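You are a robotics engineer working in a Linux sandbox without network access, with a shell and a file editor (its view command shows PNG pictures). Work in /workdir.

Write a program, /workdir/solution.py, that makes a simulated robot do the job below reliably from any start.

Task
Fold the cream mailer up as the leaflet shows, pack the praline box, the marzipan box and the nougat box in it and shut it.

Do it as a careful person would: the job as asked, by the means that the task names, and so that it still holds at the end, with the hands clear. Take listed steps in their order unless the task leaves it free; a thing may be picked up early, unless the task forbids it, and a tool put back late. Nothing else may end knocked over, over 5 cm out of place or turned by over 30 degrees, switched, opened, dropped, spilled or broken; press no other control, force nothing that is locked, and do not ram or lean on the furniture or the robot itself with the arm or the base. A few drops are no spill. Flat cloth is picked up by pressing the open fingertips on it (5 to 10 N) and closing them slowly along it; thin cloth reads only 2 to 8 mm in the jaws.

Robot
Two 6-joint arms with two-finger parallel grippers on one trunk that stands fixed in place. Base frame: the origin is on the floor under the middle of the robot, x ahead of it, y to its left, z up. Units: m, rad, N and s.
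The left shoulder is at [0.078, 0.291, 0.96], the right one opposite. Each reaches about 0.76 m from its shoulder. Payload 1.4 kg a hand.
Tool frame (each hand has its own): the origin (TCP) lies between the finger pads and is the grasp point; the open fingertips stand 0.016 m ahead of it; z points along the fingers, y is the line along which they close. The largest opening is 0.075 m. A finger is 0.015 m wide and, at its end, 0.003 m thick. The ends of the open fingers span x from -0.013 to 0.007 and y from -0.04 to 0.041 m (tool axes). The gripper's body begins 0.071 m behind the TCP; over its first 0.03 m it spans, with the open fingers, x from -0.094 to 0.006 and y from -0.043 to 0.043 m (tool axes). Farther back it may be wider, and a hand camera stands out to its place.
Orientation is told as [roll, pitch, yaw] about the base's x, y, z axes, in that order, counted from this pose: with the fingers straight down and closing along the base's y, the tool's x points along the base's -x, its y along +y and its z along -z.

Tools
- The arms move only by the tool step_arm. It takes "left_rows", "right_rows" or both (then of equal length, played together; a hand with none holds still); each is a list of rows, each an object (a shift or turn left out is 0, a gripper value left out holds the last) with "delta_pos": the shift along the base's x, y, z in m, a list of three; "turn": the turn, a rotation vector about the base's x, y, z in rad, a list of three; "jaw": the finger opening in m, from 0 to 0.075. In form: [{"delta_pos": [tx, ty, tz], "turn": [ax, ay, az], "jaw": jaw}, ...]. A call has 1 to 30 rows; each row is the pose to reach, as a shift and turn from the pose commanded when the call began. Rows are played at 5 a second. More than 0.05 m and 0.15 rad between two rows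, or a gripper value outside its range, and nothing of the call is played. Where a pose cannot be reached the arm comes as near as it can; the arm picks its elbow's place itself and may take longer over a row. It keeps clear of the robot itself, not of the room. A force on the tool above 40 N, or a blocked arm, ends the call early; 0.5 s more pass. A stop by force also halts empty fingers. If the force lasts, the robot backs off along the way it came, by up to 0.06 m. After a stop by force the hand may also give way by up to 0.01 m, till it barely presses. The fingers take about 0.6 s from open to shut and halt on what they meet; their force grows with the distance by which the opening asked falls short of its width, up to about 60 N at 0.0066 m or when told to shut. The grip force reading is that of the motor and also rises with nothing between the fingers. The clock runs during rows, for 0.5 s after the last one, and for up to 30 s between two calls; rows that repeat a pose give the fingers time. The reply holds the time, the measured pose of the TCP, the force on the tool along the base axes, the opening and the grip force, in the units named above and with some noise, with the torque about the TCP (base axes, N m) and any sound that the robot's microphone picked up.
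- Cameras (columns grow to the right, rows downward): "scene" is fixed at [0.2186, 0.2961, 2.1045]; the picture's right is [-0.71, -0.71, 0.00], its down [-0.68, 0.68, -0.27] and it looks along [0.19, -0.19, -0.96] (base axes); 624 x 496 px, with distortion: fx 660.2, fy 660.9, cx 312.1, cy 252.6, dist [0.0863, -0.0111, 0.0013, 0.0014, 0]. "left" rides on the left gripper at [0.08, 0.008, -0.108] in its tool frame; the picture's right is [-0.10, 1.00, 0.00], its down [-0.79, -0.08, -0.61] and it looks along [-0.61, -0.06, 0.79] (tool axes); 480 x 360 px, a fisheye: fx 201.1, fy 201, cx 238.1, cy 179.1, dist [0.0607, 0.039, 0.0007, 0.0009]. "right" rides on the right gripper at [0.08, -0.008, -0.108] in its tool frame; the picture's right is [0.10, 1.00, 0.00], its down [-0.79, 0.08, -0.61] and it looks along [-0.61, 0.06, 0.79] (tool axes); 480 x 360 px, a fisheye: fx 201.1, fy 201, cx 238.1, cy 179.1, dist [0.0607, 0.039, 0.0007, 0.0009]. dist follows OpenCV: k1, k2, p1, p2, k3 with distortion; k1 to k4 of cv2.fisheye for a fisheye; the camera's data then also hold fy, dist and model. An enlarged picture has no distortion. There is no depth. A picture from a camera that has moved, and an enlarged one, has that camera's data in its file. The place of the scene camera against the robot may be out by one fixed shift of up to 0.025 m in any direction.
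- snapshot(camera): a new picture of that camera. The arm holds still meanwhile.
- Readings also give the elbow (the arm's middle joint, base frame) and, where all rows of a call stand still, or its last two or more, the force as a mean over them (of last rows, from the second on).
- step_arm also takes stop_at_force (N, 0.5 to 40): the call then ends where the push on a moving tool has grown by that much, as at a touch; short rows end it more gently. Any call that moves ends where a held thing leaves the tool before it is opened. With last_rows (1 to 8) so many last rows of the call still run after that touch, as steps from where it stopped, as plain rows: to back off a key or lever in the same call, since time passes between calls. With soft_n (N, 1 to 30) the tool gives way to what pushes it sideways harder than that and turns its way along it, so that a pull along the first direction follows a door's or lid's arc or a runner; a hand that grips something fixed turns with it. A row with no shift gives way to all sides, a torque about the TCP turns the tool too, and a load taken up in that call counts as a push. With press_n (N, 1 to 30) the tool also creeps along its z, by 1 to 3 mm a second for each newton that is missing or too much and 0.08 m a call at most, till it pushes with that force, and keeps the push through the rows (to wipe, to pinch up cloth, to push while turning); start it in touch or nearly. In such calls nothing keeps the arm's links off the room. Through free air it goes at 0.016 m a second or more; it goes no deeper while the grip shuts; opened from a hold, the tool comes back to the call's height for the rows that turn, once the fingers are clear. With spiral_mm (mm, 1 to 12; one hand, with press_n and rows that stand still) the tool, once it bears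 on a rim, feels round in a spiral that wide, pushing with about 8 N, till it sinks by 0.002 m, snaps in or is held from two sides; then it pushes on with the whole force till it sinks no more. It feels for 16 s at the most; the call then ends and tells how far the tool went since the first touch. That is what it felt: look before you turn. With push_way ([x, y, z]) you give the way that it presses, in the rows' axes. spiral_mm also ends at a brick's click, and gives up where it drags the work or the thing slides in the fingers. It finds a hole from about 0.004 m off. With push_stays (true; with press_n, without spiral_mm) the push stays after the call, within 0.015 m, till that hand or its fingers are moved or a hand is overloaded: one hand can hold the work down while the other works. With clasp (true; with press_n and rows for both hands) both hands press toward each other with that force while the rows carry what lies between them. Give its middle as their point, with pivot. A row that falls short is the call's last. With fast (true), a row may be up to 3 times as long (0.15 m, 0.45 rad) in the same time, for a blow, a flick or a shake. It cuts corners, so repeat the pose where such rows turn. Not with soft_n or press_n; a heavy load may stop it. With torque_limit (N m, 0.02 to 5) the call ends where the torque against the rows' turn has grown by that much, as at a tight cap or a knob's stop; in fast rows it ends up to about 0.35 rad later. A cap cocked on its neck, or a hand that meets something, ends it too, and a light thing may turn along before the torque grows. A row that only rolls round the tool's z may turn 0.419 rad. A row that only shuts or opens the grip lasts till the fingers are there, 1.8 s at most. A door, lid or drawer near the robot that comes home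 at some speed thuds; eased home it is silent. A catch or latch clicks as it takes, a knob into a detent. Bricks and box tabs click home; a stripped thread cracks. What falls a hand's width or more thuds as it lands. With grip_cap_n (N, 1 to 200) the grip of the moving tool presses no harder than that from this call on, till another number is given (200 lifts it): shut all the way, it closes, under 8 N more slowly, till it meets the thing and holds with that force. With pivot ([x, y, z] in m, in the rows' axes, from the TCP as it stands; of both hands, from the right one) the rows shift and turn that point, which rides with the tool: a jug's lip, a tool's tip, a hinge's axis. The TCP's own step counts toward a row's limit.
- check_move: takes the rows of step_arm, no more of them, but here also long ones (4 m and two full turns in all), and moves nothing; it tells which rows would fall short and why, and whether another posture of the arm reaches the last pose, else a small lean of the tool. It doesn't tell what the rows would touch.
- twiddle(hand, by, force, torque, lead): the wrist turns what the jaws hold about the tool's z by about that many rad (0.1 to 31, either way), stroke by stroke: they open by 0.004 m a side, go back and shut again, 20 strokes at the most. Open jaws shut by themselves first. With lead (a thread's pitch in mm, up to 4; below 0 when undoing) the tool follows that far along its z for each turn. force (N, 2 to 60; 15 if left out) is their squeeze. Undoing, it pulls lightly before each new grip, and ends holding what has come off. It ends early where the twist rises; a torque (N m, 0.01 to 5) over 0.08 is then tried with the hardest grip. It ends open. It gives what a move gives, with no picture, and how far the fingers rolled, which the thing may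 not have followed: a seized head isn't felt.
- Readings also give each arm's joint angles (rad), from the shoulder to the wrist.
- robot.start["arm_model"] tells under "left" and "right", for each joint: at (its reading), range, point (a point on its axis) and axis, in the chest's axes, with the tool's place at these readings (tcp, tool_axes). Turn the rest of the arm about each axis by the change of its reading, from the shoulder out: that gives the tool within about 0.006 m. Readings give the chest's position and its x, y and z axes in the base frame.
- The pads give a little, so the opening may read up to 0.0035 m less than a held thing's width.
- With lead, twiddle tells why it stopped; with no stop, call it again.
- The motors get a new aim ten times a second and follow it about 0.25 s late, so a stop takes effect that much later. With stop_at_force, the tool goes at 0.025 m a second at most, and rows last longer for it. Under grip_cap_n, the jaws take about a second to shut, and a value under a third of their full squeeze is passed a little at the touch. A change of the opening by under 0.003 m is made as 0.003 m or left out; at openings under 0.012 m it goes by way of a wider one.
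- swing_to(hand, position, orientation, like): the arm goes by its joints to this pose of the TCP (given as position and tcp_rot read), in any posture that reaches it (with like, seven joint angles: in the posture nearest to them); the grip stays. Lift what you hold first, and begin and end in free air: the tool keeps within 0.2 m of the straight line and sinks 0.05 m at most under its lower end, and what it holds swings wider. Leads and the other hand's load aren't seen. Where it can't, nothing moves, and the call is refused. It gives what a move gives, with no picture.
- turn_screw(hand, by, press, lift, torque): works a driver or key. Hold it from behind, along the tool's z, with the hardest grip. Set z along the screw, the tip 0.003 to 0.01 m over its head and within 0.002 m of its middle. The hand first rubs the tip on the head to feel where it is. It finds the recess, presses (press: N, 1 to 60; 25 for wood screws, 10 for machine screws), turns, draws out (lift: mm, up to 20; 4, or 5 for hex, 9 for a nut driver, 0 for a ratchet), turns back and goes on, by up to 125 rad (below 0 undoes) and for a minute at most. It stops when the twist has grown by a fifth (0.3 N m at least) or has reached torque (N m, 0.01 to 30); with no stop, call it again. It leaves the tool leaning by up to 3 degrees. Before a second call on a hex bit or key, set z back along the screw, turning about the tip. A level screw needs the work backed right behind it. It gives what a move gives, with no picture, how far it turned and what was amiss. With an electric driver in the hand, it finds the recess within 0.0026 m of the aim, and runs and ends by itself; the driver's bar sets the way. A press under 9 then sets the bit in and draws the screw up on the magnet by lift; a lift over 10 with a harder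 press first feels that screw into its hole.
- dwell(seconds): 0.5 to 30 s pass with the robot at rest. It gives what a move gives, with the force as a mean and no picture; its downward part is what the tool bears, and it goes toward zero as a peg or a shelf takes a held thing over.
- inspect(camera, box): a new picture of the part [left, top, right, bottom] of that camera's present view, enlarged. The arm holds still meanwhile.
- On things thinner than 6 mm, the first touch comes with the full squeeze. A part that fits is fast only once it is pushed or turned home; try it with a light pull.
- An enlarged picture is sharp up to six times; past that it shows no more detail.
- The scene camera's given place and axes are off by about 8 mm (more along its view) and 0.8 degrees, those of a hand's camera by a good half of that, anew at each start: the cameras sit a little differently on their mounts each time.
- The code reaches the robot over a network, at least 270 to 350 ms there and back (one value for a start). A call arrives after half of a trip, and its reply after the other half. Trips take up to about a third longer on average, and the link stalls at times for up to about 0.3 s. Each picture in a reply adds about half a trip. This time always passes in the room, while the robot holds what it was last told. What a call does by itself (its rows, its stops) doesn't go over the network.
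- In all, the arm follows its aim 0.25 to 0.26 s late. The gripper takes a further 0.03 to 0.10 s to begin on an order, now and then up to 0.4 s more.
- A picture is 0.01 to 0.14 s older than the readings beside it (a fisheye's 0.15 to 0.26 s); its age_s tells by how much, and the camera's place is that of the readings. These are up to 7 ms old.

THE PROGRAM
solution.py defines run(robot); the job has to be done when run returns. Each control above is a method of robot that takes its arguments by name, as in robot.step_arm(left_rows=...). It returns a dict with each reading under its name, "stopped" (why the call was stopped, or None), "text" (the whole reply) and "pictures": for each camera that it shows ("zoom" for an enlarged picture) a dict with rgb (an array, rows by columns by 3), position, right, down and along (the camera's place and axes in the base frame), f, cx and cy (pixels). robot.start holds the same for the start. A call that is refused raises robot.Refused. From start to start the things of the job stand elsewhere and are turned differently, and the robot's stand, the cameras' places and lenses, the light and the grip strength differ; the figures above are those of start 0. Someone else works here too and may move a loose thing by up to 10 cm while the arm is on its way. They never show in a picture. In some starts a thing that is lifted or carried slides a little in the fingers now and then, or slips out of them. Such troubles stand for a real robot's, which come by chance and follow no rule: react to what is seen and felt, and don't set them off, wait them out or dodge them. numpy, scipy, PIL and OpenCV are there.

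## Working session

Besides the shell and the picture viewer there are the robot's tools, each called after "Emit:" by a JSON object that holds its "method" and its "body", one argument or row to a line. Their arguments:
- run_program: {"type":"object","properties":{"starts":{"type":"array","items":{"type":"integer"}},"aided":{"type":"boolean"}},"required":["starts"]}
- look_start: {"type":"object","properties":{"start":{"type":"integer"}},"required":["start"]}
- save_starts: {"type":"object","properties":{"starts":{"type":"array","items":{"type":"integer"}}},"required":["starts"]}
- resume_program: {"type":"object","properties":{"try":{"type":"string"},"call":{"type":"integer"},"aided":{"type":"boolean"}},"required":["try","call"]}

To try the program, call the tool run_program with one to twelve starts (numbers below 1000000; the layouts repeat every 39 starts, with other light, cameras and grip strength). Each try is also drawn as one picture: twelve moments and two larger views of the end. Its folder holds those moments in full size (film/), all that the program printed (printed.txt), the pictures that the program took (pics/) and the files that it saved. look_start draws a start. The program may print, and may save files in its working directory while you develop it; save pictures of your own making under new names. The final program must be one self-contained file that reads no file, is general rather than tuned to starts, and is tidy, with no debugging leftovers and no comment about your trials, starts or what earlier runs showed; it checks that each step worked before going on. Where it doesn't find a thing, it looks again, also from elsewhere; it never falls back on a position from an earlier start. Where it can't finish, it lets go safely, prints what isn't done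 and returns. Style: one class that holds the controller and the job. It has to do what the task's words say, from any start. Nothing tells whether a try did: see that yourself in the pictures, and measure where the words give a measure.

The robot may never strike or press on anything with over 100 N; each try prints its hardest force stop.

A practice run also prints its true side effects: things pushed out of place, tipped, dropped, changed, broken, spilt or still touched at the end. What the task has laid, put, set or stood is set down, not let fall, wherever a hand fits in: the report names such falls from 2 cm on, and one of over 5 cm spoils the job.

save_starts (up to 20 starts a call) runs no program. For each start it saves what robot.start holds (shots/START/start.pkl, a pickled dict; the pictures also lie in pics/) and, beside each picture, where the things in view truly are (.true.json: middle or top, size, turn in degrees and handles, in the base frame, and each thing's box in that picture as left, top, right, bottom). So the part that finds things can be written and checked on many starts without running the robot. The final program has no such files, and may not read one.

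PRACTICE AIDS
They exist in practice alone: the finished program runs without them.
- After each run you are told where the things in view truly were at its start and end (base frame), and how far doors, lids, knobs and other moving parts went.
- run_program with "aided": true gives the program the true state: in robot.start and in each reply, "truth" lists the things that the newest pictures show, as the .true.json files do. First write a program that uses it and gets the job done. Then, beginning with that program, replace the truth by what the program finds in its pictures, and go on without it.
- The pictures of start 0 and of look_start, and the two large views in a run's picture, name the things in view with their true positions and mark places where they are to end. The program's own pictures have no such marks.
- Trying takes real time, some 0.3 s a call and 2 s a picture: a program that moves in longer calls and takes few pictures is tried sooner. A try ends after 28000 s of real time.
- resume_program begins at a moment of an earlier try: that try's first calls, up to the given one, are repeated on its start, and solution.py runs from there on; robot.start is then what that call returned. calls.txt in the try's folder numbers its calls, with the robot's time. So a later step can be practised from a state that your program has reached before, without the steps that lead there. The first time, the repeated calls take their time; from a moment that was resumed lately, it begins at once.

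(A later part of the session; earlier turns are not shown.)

```bash
cd /workdir; sed -n 1420,1760p dev/job.py
```

```text
        out, _, middle = outer_edge(name)
        return self.aim(middle + far * out + height * UP + aside * np.cross(UP, out), axes, jaw,
                        force[0] * out + force[1] * UP, at=(0, jaw / 2 * np.sign(axes[:, 1] @ out), 16),
                        scene=self.scene(more.get("folds", {})), touch={name: 70, "table": 12}, **more)

    def lift_by_edge(self, hand, name, axes, push):
        """Press one fingertip against a flat flap's cut edge and raise the flap by friction."""
        reach = outer_edge(name)[1]
        self.move({hand: [self.by_flap(name, axes, reach + 7, 25), self.by_flap(name, axes, reach + 7, 0, force=(0, -3), pace=5),
                          self.by_flap(name, axes, reach + 7, 0, force=(0, -3), rows=2),
                          self.by_flap(name, axes, reach, 0, force=(-push, -4), rows=5)]})
        hinge, out, angle, extra = self.by_flap(name, axes, 0, 1.5), self.basis() @ outer_edge(name)[0], 0, 1.5
        for _ in range(9):
            goal, way = angle + 14, angle + 7
            aim = self.by_flap(name, axes, reach * cosd(goal), 1 + reach * sind(goal), rows=3, force=(
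                -push * cosd(way) - extra * sind(way), -push * sind(way) + extra * cosd(way)))
            self.move({hand: [aim]})
            place, rot = self.pose(hand)
            offset = (place + rot @ aim["at"] - hinge["point"]) * 1000
            angle = np.degrees(np.arctan2(offset[2] - 2, offset @ out))
            extra = np.clip(extra + (goal - angle - 3) / 10, 0.5, 4.5)
            self.peak(hand, name, {name: angle})
            if angle > 43 or np.hypot(offset[2], offset @ out) < reach - 9:
                break
        angle = np.clip(angle, 20, 55)
        self.set_folds(self.at_rest([{name: angle}]))
        self.move({hand: [self.by_flap(name, axes, (reach + 3) * cosd(angle), (reach + 3) * sind(angle), rows=3),
                          self.by_flap(name, axes, reach + 8, 35)]}, 10)

    def push_over(self, name, axes, first, last, aside=0.0):
        """Aims that hook one finger under a slightly raised flap and carry its edge round the crease."""
        out, reach, _ = outer_edge(name)
        lean = np.degrees(np.arctan2(-axes[:, 2] @ out, -axes[2, 2]))

        def at(angle, gap, pushing):
            turned = min(angle + lean, 90)
            far, beside = reach - 13 * sind(turned), 13 * cosd(turned) + 1.5 * sind(turned)
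            force = pushing * SPRING[NAMES.index(name)] * np.radians(min(angle - first + 5, YIELD)) / far * 1000
            return self.by_flap(name, axes, far * cosd(angle) + beside * sind(angle) + gap, 1.5 + far * sind(angle) - beside * cosd(angle),
                                32, (-force * sind(angle), force * cosd(angle)), aside, pace=7, folds={name: angle})

        rest = self.at_rest([{name: last}])[name]
        come = [self.by_flap(name, axes, reach * cosd(first) + 8, reach * sind(first) + 15, 32, aside=aside, folds={name: first}), at(first, 9, 0)]
        work = [at(angle, -2 * cosd(min(angle + lean, 90)), 1) for angle in np.linspace(first, last, 2 + int((last - first) / 8))]
        leave = [at(angle, 0, 0.5 * (angle > rest + 11)) for angle in np.linspace(last, rest, 2 + int((last - rest) / 12))[1:]]
        leave += [at(rest, 10, 0), self.by_flap(name, axes, reach * cosd(rest) + 12, reach + 20, 32, aside=aside, folds={name: rest})]
        return come, work, leave

    def bodies(self, hand, aims, other=None):
        """The least spare room along these aims and the arm's points, or None where one cannot be taken."""
        spares, bodies = self.rehearse(hand, aims, other)
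        return (min(spares), bodies) if len(spares) == len(aims) else None

    def wing_axes(self, aims_for):
        """The right tool's axes, as upright as may be, with which one pad faces the flat wing's outer edge."""
        best = (-np.inf, None, None)
        for lean_u, lean_v, heading in product((10, 14, 18), (-14, -20, -26, -32, -38, -6), (0, 10, -10)):
            cost = (lean_u - 10) / 1.5 + abs(lean_v + 14) / 6 + abs(heading) / 3
            if 12 - cost > best[0]:
                axes = self.attitude(heading, lean_u, lean_v)
                found = self.bodies("right", aims_for(axes))
                if found and found[0] - cost > best[0]:
                    best = (found[0] - cost, axes, found[1])
        if best[1] is None:
            raise Setback("the right hand cannot get at the wing")
        return best[1:]

    def plan_wing(self):
        name = "right wing"
        lift, first = self.wing_axes(lambda axes: [self.by_flap(name, axes, outer_edge(name)[1] + 9, 2), self.by_flap(name, axes, 36, 42)])
        push, second = self.wing_axes(lambda axes: sum(self.push_over(name, axes, 20, WING_UP), [])[::2])
        hold = self.find_hold("left", first + second, [self.scene({name: 0}), self.scene({name: WING_UP})], [(-50, 181), (-35, 181), (-65, 181)])
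        self.set_folds({name: 50})
        self.plan_back()
        return lift, push, hold

    def raise_wing(self):
        """Lift the right wing by its edge and push it up, so that there is something to take the blank by."""
        name, (lift, push, hold) = "right wing", self.arrange(self.plan_wing, self.flat_places)
        print('wing',-100*lift[:,2],-100*push[:,2],'hold',self.local(hold['point']),np.degrees(np.arccos(-hold['axes'][2,2])))
        self.press("left", hold, 18)
        for force in (8, 9, 7, 10, None):
            self.go_to("right", self.by_flap(name, lift, outer_edge(name)[1] + 7, 25))
            self.glance("right")
            if self.fold(name) > 13:
                break
            if force is None:
                raise Setback("the wing slips off the fingertip")
            self.lift_by_edge("right", name, lift, force)
        come, work, leave = self.push_over(name, push, self.fold(name), WING_UP)
        self.steer("right", come)
        self.move({"right": work + [dict(work[-1], rows=3)]}, trimmed=True)
        self.peak("right", name, {name: WING_UP})
        self.move({"right": leave})
        self.let_go("left")

    def plan_back(self):
        """The pinch on the right wing that leads the back wall farthest over, its course, and the left hand's hold."""
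        name, ears = "right wing", [side + " back ear" for side in HANDS]
        stops = [{"back": back, "lid": lid, name: wing} | dict.fromkeys(ears, min(ear, self.fold(ears[0]), 0))
                 for back, lid, wing, ear in BACK_COURSE if back > self.fold("back") + 15]
        path = self.course(*stops, step=7)
        scenes, found = [self.scene(folds) for folds in path], []
        for grasp in self.pinches(name):
            aims = [self.on_panel(name, grasp, scenes[0], OPEN, back) for back in (0, 0.022, 0.045)]
            spares, bodies = self.rehearse("right", aims + [self.on_panel(name, grasp, scene, 0.003) for scene in scenes])
            if len(spares) > 3 and path[len(spares) - 4]["back"] > 152:
                found.append((len(spares) - 3, min(spares[:-1]) + np.mean(spares), grasp, bodies))
        if not found:
            raise Setback("the right hand cannot lead the back wall over")
        count, _, grasp, bodies = max(found, key=lambda way: way[:2])
        return grasp, path[:count], self.find_hold("left", bodies, scenes[:count:3] + [scenes[count - 1]], FLOOR_SPOTS)

    def raise_back(self):
        """Lead the back wall far over by the wing, with the lid kept up, so that it springs back to upright."""
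        grasp, path, hold = self.arrange(self.plan_back, self.flat_places)
        print('back', path[-1]['back'], grasp[0] * 1000, grasp[1][:, 2], self.local(hold['point']))
        self.press("left", hold, 12)
        self.pinch("right", "right wing", grasp)
        self.lead("right", path, 5, 2)
        self.peak("right", "", path[-1])
        self.relax("right")
        self.set_folds({side + " back ear": self.rests[side + " back ear"] for side in HANDS})
        self.let_go("left")
        self.park("left")
        if self.fold("front") < 20:
            return self.crease_front()
        self.release("right")

    def plan_crease(self, grasp):
        """Aims that swing the floor up by the wing about the front wall's crease, and the left hand's hold on that wall."""
        angles = np.linspace(0, 75, 11)
        aims = [self.on_panel("right wing", grasp, self.scene({"front": a}, tip=("front", a)), 0.003) for a in angles]
        bodies = self.rehearse("right", aims)[1]
        if len(bodies) < 10:
            raise Setback("the floor cannot be swung up")
        aims = aims[:len(bodies)]
        spots = [(u, v) for u in (-40, -65, -15) for v in (-72, -82)]
        return aims, angles[len(aims) - 1], self.find_hold("left", bodies, [aim["scene"] for aim in aims[::3] + aims[-1:]], spots)

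    def crease_front(self):
        """Hold the front wall down and swing the floor up by the wing, so that the wall stays a little raised."""
        def plan():
            tipped = [self.scene({"front": a}, tip=("front", a)) for a in (0, 35, 68)]
            grasp = self.held["right"][1] if self.held else self.plan_grip("right", "right wing", start, tipped, [])
            self.last["right"] = dict(q=self.joints_at("right", self.on_panel("right wing", grasp, tipped[0])), jaw=0.003)
            self.plan_crease(grasp)
            self.set_folds({"front": 31})
            self.plan_push()
            return grasp

        start = self.scene({})
        place, grasp = self.suppose(self.places_near(0.42, 0.2, -92, 0.095), plan)
        if not self.held:
            self.pinch("right", "right wing", grasp)
        self.tow("right", place)
        self.look()
        aims, peak, hold = self.plan_crease(self.held["right"][1])
        print('crease', place * [1000, 1000, 57.3], peak, self.local(hold['point']),-100*hold['axes'][:,2]@self.basis())
        self.press("left", hold, 16)
        aims = [dict(aim, jaw=0.0, load=np.r_[aim["scene"][0][0][:, 2] * 3 * i / 10, 0, 0, 0]) for i, aim in enumerate(aims)]
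        self.move({"right": aims + [dict(aims[-1], rows=10)]}, 12)
        self.peak("right", "front", {"front": peak})
        self.set_folds(self.at_rest([{"front": peak}]))
        self.move({"right": [dict(aim, load=np.zeros(6)) for aim in aims[:3:-1]]}, 15)
        self.move({"right": [dict(aims[0], load=np.zeros(6))],
                   "left": [dict(point=hold["point"] + step) for step in ((0, 0, 0.005), (-0.02, 0, 0.07))]}, 15)
        self.release("right")

    def plan_push(self):
        """How the right hand pushes the front wall over, and where the left holds the floor meanwhile."""
        found = []
        for heading, lean_u, lean_v in product((90, -90, 75, -75, 105, -105), (20, 28, 36), (-14, -24)):
            axes = self.attitude(heading, lean_u, lean_v)
            aims = sum(self.push_over("front", axes, self.fold("front"), FRONT_PEAK, 24)[:2], [])[::2]
            clear = self.bodies("right", aims)
            if clear:
                found.append((clear[0] - abs(abs(heading) - 90) / 6 - abs(lean_u - 28) / 10, axes, aims, clear[1]))
        for _, axes, aims, bodies in sorted(found, key=lambda way: -way[0])[:4]:
            try:
                return axes, self.find_hold("left", bodies, [aims[0]["scene"], aims[-1]["scene"]], [(-u, v) for u in (20, 32, 45) for v in (12, 24)])
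            except Setback:
                continue
        raise Setback("the hands find no way to push the front wall over")

    def push_front(self):
        """Push the front wall over, so that it stays high enough to be pinched."""
        axes, hold = self.arrange(self.plan_push, lambda: self.places_near(0.42, 0.2, -92))
        print('front',-100*axes[:,2],axes[:,0],'hold',self.local(hold['point']),-100*hold['axes'][:,2]@self.basis())
        self.press("left", hold, 20)
        self.go_to("right", self.push_over("front", axes, self.fold("front"), FRONT_PEAK, 24)[0][0])
        self.glance("right")
        come, work, leave = self.push_over("front", axes, self.fold("front"), FRONT_PEAK, 24)
        self.steer("right", come)
        held = [dict(hold, load=np.r_[-20 * UP - aim["load"][:3], 0, 0, 0]) for aim in work + leave]
        self.move({"right": work + [dict(work[-1], rows=12)], "left": held[:len(work)]}, trimmed=True)
        self.peak("right", "front", work[-1]["folds"])
        self.move({"right": leave, "left": held[len(work):]})
        self.let_go("left")

    # ---- the ears and the sides ----

    def thread(self, hand, stations, ways):
        """For each station (a function from the tool's axes to an aim), axes that keep clear and change little."""
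        costs, axes = np.array([way[0] for way in ways]), np.array([way[1] for way in ways])
        apart = np.arccos(np.clip((np.einsum("aij,bij->ab", axes, axes) - 1) / 2, -1, 1))
        apart = np.where(apart < 0.62, 5 * apart + 8 * apart ** 2, np.inf)
        total, links, other = np.zeros(len(ways)), [], self.obstacle(OTHER[hand])
        for station in stations:
            links.append((total[:, None] + apart).argmin(0))
            total = (total[:, None] + apart).min(0) + costs
            for k in np.flatnonzero(total < np.inf):
                aims = station(axes[k])
                spares = self.rehearse(hand, aims, other)[0]
                total[k] += (12 - min(spares)) ** 2 / 12 + aims[0]["cost"] if len(spares) == len(aims) else np.inf
            if total.min() == np.inf:
                raise Setback(f"the {hand} hand finds no way through {len(links)}")
        picks = [total.argmin()]
        for link in links[:0:-1]:
            picks.insert(0, link[picks[0]])
        return axes[picks]

    def touching(self, name, spot, axes, scene, gap=0.0, force=0.0, back=0.0, **more):
        """An aim that sets the shut fingertips against this spot of a panel's outer face; it costs if their flanks touch first."""
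        rot, shift, axes = scene[0][NAMES.index(name)], scene[1][NAMES.index(name)], self.basis() @ axes
        depth = (HAND - TIP) @ axes.T @ rot[:, 2]
        tip, flank = depth[HAND[:, 2] > 0.015].max(), depth[HAND[:, 2] > 0.004].max()
        return dict(point=rot @ np.r_[np.array(spot) / 1000, -HALF_CARD - gap / 1000 - tip] + shift - back * axes[:, 2], axes=axes, at=TIP,
                    jaw=0.0, load=np.r_[force * rot[:, 2], 0, 0, 0], scene=scene, touch={name: 24}, cost=2000 * (flank - tip), **more)

    def plan_swing(self, hand, name, last):
        """The tool's axes, by the flap's angle, for pushing it round its crease with the shut fingertips."""
        first, spot = self.fold(name), self.push_spot(hand, name)
        keys = np.linspace(first, last, 2 + int((last - first) / 24))
        ways = [(np.hypot(lean_u, lean_v) / 30, self.attitude(heading, SIGN[hand] * lean_u, lean_v))
                for heading in range(-120, 121, 30) for lean_u in (0, 15, 28, 40, 52, 66) for lean_v in (-54, -38, -24, -12, 0, 12)]
        stations = [lambda axes, scene=self.scene({name: angle}): [self.touching(name, spot, axes, scene)] for angle in keys]
        stations[0] = lambda axes, scene=self.scene({}): [dict(self.touching(name, spot, axes, scene, 19, back=back), touch={})
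                                                          for back in (0, 0.02, 0.045)]
        return Slerp(keys, Rotation.from_matrix(self.thread(hand, stations, ways)))

    @staticmethod
    def push_spot(hand, name):
        u, v = {"front ear": (126, -71), "back ear": (126, 71), "wing": (123, 170), "tuck": (-25, 265)}[name.removeprefix(hand + " ")]
        return np.array([SIGN[hand] * u, v])

    def swing_aims(self, hand, name, turning, last):
        first, spot, rest = self.fold(name), self.push_spot(hand, name), self.at_rest([{name: last}])[name]
        push = SPRING[NAMES.index(name)] * np.radians(YIELD) / ((spot - PANELS[name][1]) @ outer_edge(name)[0][:2] / 1000)
        hold = self.holding(OTHER[hand], self.scene({}), 6)

        def at(angle, gap=0.0, share=0.0, back=0.0):
            axes = turning(np.clip(angle, *turning.times[[0, -1]])).as_matrix()
            aim = self.touching(name, spot, axes, self.scene({name: angle}), gap, share * push, back, folds={name: angle}, pace=9)
            force, outward = aim["load"][:3], aim["scene"][0][NAMES.index(name)] @ outer_edge(name)[0]
            return dict(aim, firm=outward if share else None, partner=dict(hold, load=hold["load"] - np.r_[force, np.cross(aim["point"] - hold["point"], force)]))

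        work = [at(angle, 0, min(1, (angle - first) / YIELD)) for angle in np.linspace(first, last, 2 + int((last - first) / 11))]
        leave = [at(last + (rest - last) * part, 0, 1 - part) for part in np.linspace(0.2, 1, 5)] + [at(rest, 8), at(rest, 8, back=0.05)]
        return [at(first, 19, back=0.045), at(first, 19)], work, leave

    def swing_flap(self, hand, name, turning, last):
        self.go_to(hand, self.swing_aims(hand, name, turning, last)[0][0])
        self.glance(hand)
        come, work, leave = self.swing_aims(hand, name, turning, last)
        self.steer(hand, come)
        self.steer(hand, work, chunk=4, trimmed=True)
        self.peak(hand, name, work[-1]['folds'])
        self.move({hand: leave, OTHER[hand]: [aim["partner"] for aim in leave]})
        self.check_pinch(OTHER[hand])

    def roll_aims(self, side, along, lean_v, roll=10.0):
        """Aims that get under a flat side's end, roll it up over the ears with one finger and clamp it with both."""
        s, names = SIGN[side], [side + part for part in SIDE]
        ears = {side + " front ear": 90, side + " back ear": 90}
        touch = dict.fromkeys(names + list(ears), 70) | {"floor": 9, "table": 9}

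        def axes(lean):
            return turn(np.radians([0, s * lean, 0])) @ self.attitude(0, 0, lean_v)

        tipped, end = self.scene(ears, tip=(OTHER[side] + " outer", roll)), 310 * np.array([cosd(roll), sind(roll)]) - (88, 0)
        come = [self.aim((s * (end[0] + out), along, end[1] + up), axes(55), 0, scene=tipped, touch=touch, pace=10)
                for out, up in ((30, 10), (10, -14), (-17, -17))]
        work, stations, first = [], np.array(SIDE_ROLL), np.array([self.fold(name) for name in names])
        for part in np.linspace(0, 8, 33):
            angles = np.maximum([np.interp(part, range(9), column) for column in stations.T[:3]], np.minimum(first, stations[-1, :3]))
            far, lean = (np.interp(angles.sum(), stations[:, :3].sum(1), column) for column in stations.T[3:])
            folds = dict(zip(names, angles))
            scene, k = self.scene(folds | ears), NAMES.index(names[2])
            tip = self.local(scene[0][k] @ (s * (0.1581 + far / 1000), along / 1000, -0.003) + scene[1][k])
            jaw = (98 - s * tip[0]) / cosd(lean) if part >= 4 else np.interp(part, (1, 4), (0, 60))
            push = np.interp(part, (2, 3), (0.8, 1.8)) * scene[0][k][:, 2] @ self.basis()
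            work.append(self.aim(tip, axes(lean), jaw, push, at=(0, -s * np.sign(axes(0)[0, 1]) * jaw / 2, 16), scene=scene,
                                 touch=touch, folds=folds, pace=7))
        if first.sum() > 45:
            away = -unit(work[0]["load"][:3])
            come = [dict(work[0], point=work[0]["point"] + gap * away - back * work[0]["axes"][:, 2], load=np.zeros(6))
                    for gap, back in ((0.018, 0.04), (0.018, 0), (0.004, 0))]
        shut = dict(zip(names, (90, 71, 109)))
        more = dict(scene=self.scene(shut | ears), touch=touch, folds=shut)
        clamp = [self.aim((s * 85, along, 13), axes(0), 0, rows=6, ease=True, **more),
                 self.aim((s * 85, along, 11), axes(0), 0, (0, 0, -6), rows=8, **more),
                 self.aim((s * 85, along, 12), axes(0), 0, rows=2, **more),
                 self.aim((s * 82, along, 12), axes(0), 28, rows=7, ease=True, **more),
                 self.aim((s * 82, along - 25, 85), axes(0), 28, pace=14, **more)]
        return come, work, clamp

    def plan_roll(self, hand):
        best = (-np.inf, None, None)
        for along, lean_v in product((-15, -5, 5), (-15, -8, -22, -29)):
            come, work, clamp = self.roll_aims(hand, along, lean_v)
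            found = self.bodies(hand, come + work[::4] + clamp[-2:])
            if found and found[0] - abs(lean_v + 15) / 7 - abs(along + 10) / 8 > best[0]:
                best = (found[0] - abs(lean_v + 15) / 7 - abs(along + 10) / 8, (along, lean_v), found[1])
        if best[1] is None:
            raise Setback(f"the {hand} hand cannot roll its side up")
        return best[1:]

    def roll_side(self, hand, way):
        other = OTHER[hand]
        come, work, clamp = self.roll_aims(hand, *way)
        self.move({other: [self.holding(other, come[0]["scene"], 3, rows=5)]})
        self.go_to(hand, come[0])
        self.steer(hand, come[:2])
        self.move({hand: come[2:]}, trimmed=True)
        self.move({other: [self.holding(other, self.scene({}), 8, rows=5)], hand: [dict(work[0], rows=5)]})
        self.check_pinch(other)
        self.move({hand: work[1:]})
        self.peak(hand, "", work[-1]["folds"])
        self.move({hand: clamp})

    def find_top(self, hand, u, v, scenes, bodies):
        """The aim for both fingertips on the top of this hand's side wall, clear of the other arm's way."""
        s, other, best = SIGN[hand], cKDTree(np.concatenate(bodies + [self.obstacle(OTHER[hand]).data])), (-np.inf, None)
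        for heading, lean_u, lean_v in product((90, -90, 60, -60, 0), (0, 10, 20, 30), (0, -10, -20)):
            aim = self.aim((s * u, v, 67), self.attitude(heading, s * lean_u, lean_v), 24 * (abs(heading) == 90 and lean_v == 0),
                           scene=scenes[0], touch={hand + part: 16 for part in SIDE + EARS + (" wing",)} | {"lid": 8})
            found = self.bodies(hand, [dict(aim, scene=scene) for scene in scenes] + [dict(aim, point=aim["point"] + 0.04 * UP)], other)
            if found and found[0] + 4 * abs(sind(heading)) - np.hypot(lean_u, lean_v) / 4 > best[0]:
                best = (found[0] + 4 * abs(sind(heading)) - np.hypot(lean_u, lean_v) / 4, aim)
        if best[1] is None:
```

```bash
cd /workdir; sed -n 1760,2075p dev/job.py
```

```text
        if best[1] is None:
            raise Setback(f"the {hand} hand cannot press on its side wall")
        return best[1]

    def press_top(self, hand, aim, force):
        self.go_to(hand, dict(aim, point=aim["point"] + 0.04 * UP))
        self.steer(hand, [dict(aim, point=aim["point"] + 0.009 * UP)])
        aim = dict(aim, load=np.r_[-force * UP, 0, 0, 0])
        self.move({hand: [dict(aim, rows=10), dict(aim, rows=3)]}, trimmed=True)
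        self.peak(hand, "", {})

    def plan_side(self, hand, start):
        """Where the other hand holds the front wall, and how this one swings the ears in and rolls the side up."""
        other, turnings = OTHER[hand], {}
        self.set_folds({"front": 88})
        way, bodies = self.plan_roll(hand)
        scenes = [self.scene({}), self.scene({}, tip=(other + " outer", 10))]
        grasp = self.plan_grip(other, "front", start, scenes, bodies)
        self.last[other] = dict(q=self.joints_at(other, self.on_panel("front", grasp, scenes[0])), jaw=0.003)
        for ear in self.loose_ears(hand):
            turnings[ear] = self.plan_swing(hand, ear, EAR_PEAK)
            self.set_folds({ear: 88})
        return grasp, turnings, way

    def loose_ears(self, side):
        return [side + ear for ear in EARS if self.fold(side + ear) < 66 and self.fold(side + " outer") < 25]

    def joints_at(self, hand, aim):
        return self.reach(hand, aim["point"] - aim["axes"] @ aim["at"], aim["axes"], self.chain[hand]["rest"])

    def fold_side(self, hand):
        """With the front wall held upright, turn one side's ears in, roll its wall over them and press the tabs home."""
        other, start, names = OTHER[hand], self.scene({}), [hand + part for part in SIDE]
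        place, (grasp, turnings, way) = self.suppose(self.places_near(0.395, 0.1, -90), lambda: self.plan_side(hand, start))
        print('side', place * [1000, 1000, 57.3], way, grasp[0] * 1000, grasp[1][:, 2])
        self.pinch(other, "front", grasp)
        self.lead(other, self.course({"front": 88}), 2)
        self.tow(other, place)
        self.move({other: [self.holding(other, self.scene({}), 8, rows=3)]})
        self.look()
        for ear, turning in turnings.items():
            self.swing_flap(hand, ear, turning, EAR_PEAK)
        self.look()
        if self.loose_ears(hand):
            raise Setback(f"the {self.loose_ears(hand)[0]} does not stay in")
        self.clicks = 0
        self.roll_side(hand, way)
        for along in (-8, 18, -24):
            self.press_top(hand, self.find_top(hand, 81, along, [self.scene({})], []), 19)
            self.let_go(hand)
            self.set_folds(dict.fromkeys(names, 90))
            self.look()
            shut = self.fold(names[0]) > 78 and sum(map(self.fold, names)) > 250
            if self.clicks > 1 or not shut:
                break
        if shut:
            home = dict.fromkeys(names + [hand + ear for ear in EARS], 90) | {"front": 89, "back": 89}
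            self.latch(home if other + " outer" in self.latched else {name: home[name] for name in home if hand in name})
        self.release(other)

    def latch(self, folds):
        """Note creases that cannot move any more."""
        self.set_folds(folds)
        self.rests.update(folds)
        self.latched.update(folds)
        for k in FOLD.start + np.array([NAMES.index(name) for name in folds]):
            self.cov[k] = self.cov[:, k] = 0
            self.cov[k, k] = 1e-5

    # ---- the lid ----

    def loose_flaps(self, hand):
        """Those of the lid's flaps that are this hand's to fold and that would not yet go into the box."""
        return [name for name in ["tuck"] * (hand == "left") + [hand + " wing"] if self.fold(name) < FLAPS[name][0]]

    def plan_flaps(self, hand):
        """The panel by which the other hand keeps the lid, its pinch and the lid's angle, and how this hand swings its flaps."""
        other, start, flaps = OTHER[hand], self.scene({}), self.loose_flaps(hand)
        panels = ["lid"] * (self.fold(other + " wing") < 25) + [name for name in ("tuck", other + " wing") if self.fold(name) > 55 and name not in flaps]

        def plan(held, lid):
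            self.set_folds({"lid": lid})
            scenes = [(name, self.scene({name: angle})) for name in flaps for angle in (0, 90, FLAPS[name][1])]
            away = [self.touching(name, self.push_spot(hand, name), self.attitude(0, SIGN[hand] * 50, -20), scene) for name, scene in scenes]
            grasp = self.plan_grip(other, held, start, [scene for _, scene in scenes], [aim["point"] + (HAND - TIP) @ aim["axes"].T for aim in away])
            self.last[other] = dict(q=self.joints_at(other, self.on_panel(held, grasp, self.scene({}))), jaw=0.003)
            turnings = {}
            for name in flaps:
                turnings[name] = self.plan_swing(hand, name, FLAPS[name][1])
                self.set_folds({name: 88})
            return held, grasp, lid, turnings

        for held, lid in product(panels, (-18, -8, 4) if "tuck" in flaps else (min(self.fold("lid"), 0), -20)):
            try:
                return self.suppose([self.state[PLACE].copy()], lambda: plan(held, lid))[1]
            except Setback:
                continue
        raise Setback(f"the {hand} hand cannot fold the lid's flaps")

    def fold_flaps(self, hand):
        other, (held, grasp, lid, turnings) = OTHER[hand], self.arrange(lambda: self.plan_flaps(hand), self.box_places)
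        print('flaps', held, lid, grasp[0] * 1000, grasp[1][:, 2])
        self.pinch(other, held, grasp)
        self.lead(other, self.course({"lid": lid}), 4)
        for name, turning in turnings.items():
            self.swing_flap(hand, name, turning, FLAPS[name][1])
        self.park(hand)
        self.relax(other)
        self.release(other)

    def box_places(self):
        return self.places_near(0.38, 0.09, -90)

    def shut_aims(self, u, heading, lean_u):
        """Aims that straddle the lid's corner, draw it forward, squeeze the tuck in, lower it behind the front wall and press."""
        first, rest, k = self.fold("lid"), self.fold("tuck"), NAMES.index("lid")

        def at(lid, tuck, lean, jaw=None, push=2.0, gap=0.0, up=0.0, **more):
            folds = {"lid": lid, "tuck": tuck}
            scene, axes = self.scene(folds), self.attitude(heading, lean_u, -lean)
            jaw = jaw or 2 * HOOK * cosd(tuck / 2) + 3 * sind(tuck / 2)
            tip = self.local(scene[0][k] @ (u / 1000, 0.2212 - HOOK / 1000, -HALF_CARD) + scene[1][k]) + (0, gap, up)
            return self.aim(tip, axes, jaw, push * scene[0][k][:, 2] @ self.basis(), at=(0, np.sign(axes[1, 1]) * jaw / 2, 16),
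                            scene=scene, touch={"lid": 60, "tuck": 60}, folds=folds, pace=7, **more)

        gap = 7 + HOOK * sind(max(0, -first))
        come = [at(first, rest, 0, 75, 0, gap, up) for up in (70, 0)]
        draw = [at(lid, rest, 0, 75, 2 * min(1, (lid - first) / YIELD)) for lid in np.linspace(max(first, 0), 46, 7)]
        squeeze = [at(46, tuck, tuck / 2 - 44, rows=2) for tuck in np.linspace(rest, 122, 6)]
        lower = [at(lid, 122, lid - 29, push=3) for lid in (51, 56, 61, 66)]
        press = [at(lid, tuck, lean, jaw, 3, rows=3) for lid, tuck, lean, jaw in (
            (67, 106, 26, 42), (69, 102, 12, 62), (75, 97, 0, 72), (82, 93, 0, 72), (90, 90, 0, 72))]
        return come, draw, squeeze, lower, press

    def plan_shut(self):
        found = []
        for hand, u, heading, lean_u in product(HANDS, (10, 30, 45), (90, -90), (0, 8, 16)):
            way = (SIGN[hand] * u, heading, SIGN[hand] * lean_u)
            aims = sum(self.shut_aims(*way), [])[::2]
            clear = self.bodies(hand, aims)
            if clear:
                found.append((clear[0] - u / 15 - lean_u / 3, hand, way, clear[1], [aim["scene"] for aim in aims[::2]]))
        for _, hand, way, bodies, scenes in sorted(found, key=lambda way: -way[0]):
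            try:
                return hand, way, self.find_top(OTHER[hand], 88, 0, scenes, bodies)
            except Setback:
                continue
        raise Setback("the hands find no way to shut the lid")

    def shut(self):
        """Draw the lid forward, squeeze its tuck in behind the front wall and press it down."""
        hand, way, hold = self.arrange(self.plan_shut, self.box_places)
        print('shut', hand, way)
        tuck = self.fold("tuck")
        self.press_top(OTHER[hand], hold, 9)
        self.go_to(hand, self.shut_aims(*way)[0][0])
        self.glance(hand)
        come, draw, squeeze, lower, press = self.shut_aims(*way)
        self.steer(hand, come)
        self.steer(hand, draw, trimmed=True, within=3)
        self.peak(hand, "", draw[-1]["folds"])
        self.move({hand: squeeze + [dict(squeeze[-1], rows=4)]}, trimmed=True, cap=12)
        self.peak(hand, "", squeeze[-1]["folds"])
        self.let_go(OTHER[hand])
        self.steer(hand, lower, 4, trimmed=True, tries=1, within=4, cap=12)
        self.peak(hand, "", lower[-1]["folds"])
        self.move({hand: press + [dict(press[-1], load=np.r_[-12 * UP, 0, 0, 0], rows=8)]}, trimmed=True)
        self.peak(hand, "", {})
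        self.let_go(hand)
        self.set_folds({"tuck": tuck})

    # ---- packing ----

    def pick_aims(self, name, way):
        """Aims that bring the open fingers down on both long sides of a treat box."""
        (centre, yaw, half), (twist, pitch, roll, shift) = self.blocks[name], way
        frame = turn(UP * (yaw + np.radians(twist)))
        axes = frame @ self.attitude(0, roll, -pitch)
        point = centre + frame @ (0, shift / 1000, 0.009 - half[2])
        jaw = 2 * half[0] * abs(cosd(twist)) + 0.03 * abs(sind(twist)) + 0.019
        return [dict(point=point + 0.7 * back * (UP - 0.5 * axes[:, 2]), axes=axes, at=TIP, jaw=min(jaw, 0.075), scene=self.scene({}),
                     touch={name: 50, "board": 14}) for back in (0.085, 0.03, 0)]

    def place_aims(self, name, way, lean):
        """Aims that set a carried treat box down on the mailer's floor, and that take the fingers out again."""
        width, axes, scene = 2000 * TREATS[name][0], self.attitude(0, lean, -way[1]), self.scene({})
        spot, touch = np.array([SLOT[name], 4.0 + way[3], 11.5 + width / 2 * abs(sind(lean))]), {"floor": 14}
        way_in = [self.aim(spot + (height * sind(lean) / 2, -0.08 * height, height), axes, width, scene=scene, touch=touch) for height in (95, 55, 20, 0)]
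        return way_in, [dict(aim, jaw=width / 1000 + 0.005) for aim in way_in[::-1]]

    def plan_pick(self, name):
        """The right hand's grip for a treat box, as square to it as the arm's reach allows."""
        ways = sorted(product((0, 180), (0, 12, -12, 24, -24, 36, -36), (27, 20, 34, 41), (0, 8, -8, 16, -16, 24, -24), (0, 12)),
                      key=lambda way: abs(way[1]) / 8 + abs(way[2] - 27) / 7 + abs(way[3]) / 5 + way[4] / 6)
        for flip, twist, pitch, roll, shift in ways:
            way = (flip + twist, pitch, roll, shift)
            if (pitch < 40 or shift) and self.bodies("right", self.pick_aims(name, way)[::-1]):
                return way
        raise Setback(f"the hand cannot take the {name}")

    def plan_place(self, name, way):
        leans = {lean: self.bodies("right", self.place_aims(name, way, lean)[1]) for lean in range(-18, 19, 3)}
        leans = {lean: min(found[0], 5) - abs(lean) / 4 for lean, found in leans.items() if found}
        if not leans:
            raise Setback(f"the hand cannot set the {name} down in the mailer")
        return max(leans, key=leans.get)

    def pack(self, name):
        """Take a treat box by its long sides, set it down in the mailer and see that it lies there."""
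        self.arrange(lambda: self.plan_place(name, self.plan_pick(name)), self.box_places)
        self.park("left")
        self.find_treat(name)
        if not self.inside(name):
            way, before = self.plan_pick(name), self.blocks[name]
            lean = self.plan_place(name, way)
            print(name, way, lean)
            self.go_to("right", self.pick_aims(name, way)[0])
            if not self.spot_treat(self.snap("right"), name) or self.apart(*(np.r_[box[0][:2], 2 * box[1]] for box in (before, self.blocks[name]))) > 0.04:
                raise Setback(f"the {name} is not where it was")
            self.carry(name, way, lean)
            self.find_treat(name)
        if self.inside(name):
            self.packed.add(name)
            del self.blocks[name]

    def inside(self, name):
        return (np.abs(self.local(self.blocks[name][0])[:2]) < (70, 35)).all()

    def carry(self, name, way, lean):
        over, near, on = self.pick_aims(name, way)
        self.steer("right", [near, on], 1, within=1.5)
        self.carried, (centre, yaw, half) = name, self.blocks[name]
        self.move({"right": [dict(on, jaw=0.0, rows=9)]}, trimmed=True)
        self.peak("right", "", {})
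        try:
            del self.blocks[name]
            self.move({"right": [dict(near, jaw=0.0), dict(over, jaw=0.0)]}, 12)
            self.check_grip(name)
            self.go_to("right", dict(self.place_aims(name, way, lean)[0][0], jaw=0.0))
            self.check_grip(name)
            self.glance("right")
            way_in, way_out = self.place_aims(name, way, lean)
            self.steer("right", [dict(aim, jaw=0.0) for aim in way_in[:3]], 1, within=1.5)
            self.move({"right": [dict(way_in[3], jaw=0.0)]}, 8, True)
            self.peak("right", "", {})
            self.check_grip(name)
            self.carried, centre, yaw = None, np.r_[way_in[3]["point"][:2], TABLE + 2 * HALF_CARD + half[2]], self.state[PLACE][2]
            self.move({"right": [dict(way_out[0], rows=4)] + way_out[1:]}, 10, True)
        finally:
            if self.carried and self.gripping("right"):
                self.go_to("right", dict(over, jaw=0.0))
                self.steer("right", [dict(near, jaw=0.0), dict(on, jaw=0.0)], 1, tries=0)
                self.move({"right": [dict(on, rows=5), near, over]}, 10, True)
            elif self.carried:
                centre = np.r_[centre[:2], TABLE + half[2]]
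            self.carried, self.blocks[name] = None, (centre, yaw, half)

    def check_grip(self, name):
        if abs(self.reading["right_width"] - 2 * TREATS[name][0]) > 0.012:
            raise Setback(f"the {name} is not in the hand")

    # ---- the job ----

    def next_step(self):
        """What is to be done next, by how the mailer was seen to be: its name, its method and what that is given."""
        sides = [side for side in HANDS[::-1] if side + " outer" not in self.latched]
        if len(sides) == 2 and self.fold("back") < 75:
            if self.fold("back") < 20 and self.fold("right wing") < 36:
                return "raising the wing", self.raise_wing
            return "raising the back wall", self.raise_back
        if len(sides) == 2 and self.fold("front") < 50:
            return ("creasing the front wall", self.crease_front) if self.fold("front") < 18 else ("raising the front wall", self.push_front)
        for side in sides:
            return f"folding the {side} side", self.fold_side, side
        for name in TREATS:
            if name not in self.packed:
                return f"packing the {name}", self.pack, name
        if self.fold("lid") > 83:
            return None
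        for hand in HANDS:
            if self.loose_flaps(hand):
                return f"folding the {self.loose_flaps(hand)[0]}", self.fold_flaps, hand
        return "shutting the lid", self.shut

    def let_go_of_all(self):
        """Draw both hands back along their fingers and up; one that pinches the card opens first."""
        for hand in sorted(HANDS, key=lambda hand: hand in self.held):
            place, axes = self.true_pose(hand, self.last[hand]["q"])
            tip, jaw = place + axes @ TIP, OPEN if hand in self.held else max(self.last[hand]["jaw"], self.reading[hand + "_width"] + 0.01 * self.gripping(hand))
            self.held.pop(hand, None)
            for step in [np.zeros(3), -0.045 * axes[:, 2], 0.06 * UP - 0.045 * axes[:, 2]] * bool(tip[2] < TABLE + 0.17):
                try:
                    self.move({hand: [dict(point=tip + step, axes=axes, jaw=min(jaw, 0.075), rows=4)]}, 12)
                except Setback:
                    continue

    def work(self):
        """Take step after step, each checked by a look at what has come of it. Gives what is left undone, if anything."""
        tries = Counter()
        while step := self.next_step():
            doing, method, *given = step
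            tries[doing] += 1
            if tries[doing] > MOST_TRIES:
                return doing
            self.note(doing)
            try:
                method(*given)
            except Setback as setback:
                print(f"Setback in {doing}: {setback}.")
                self.let_go_of_all()
            self.look()
        return None
```

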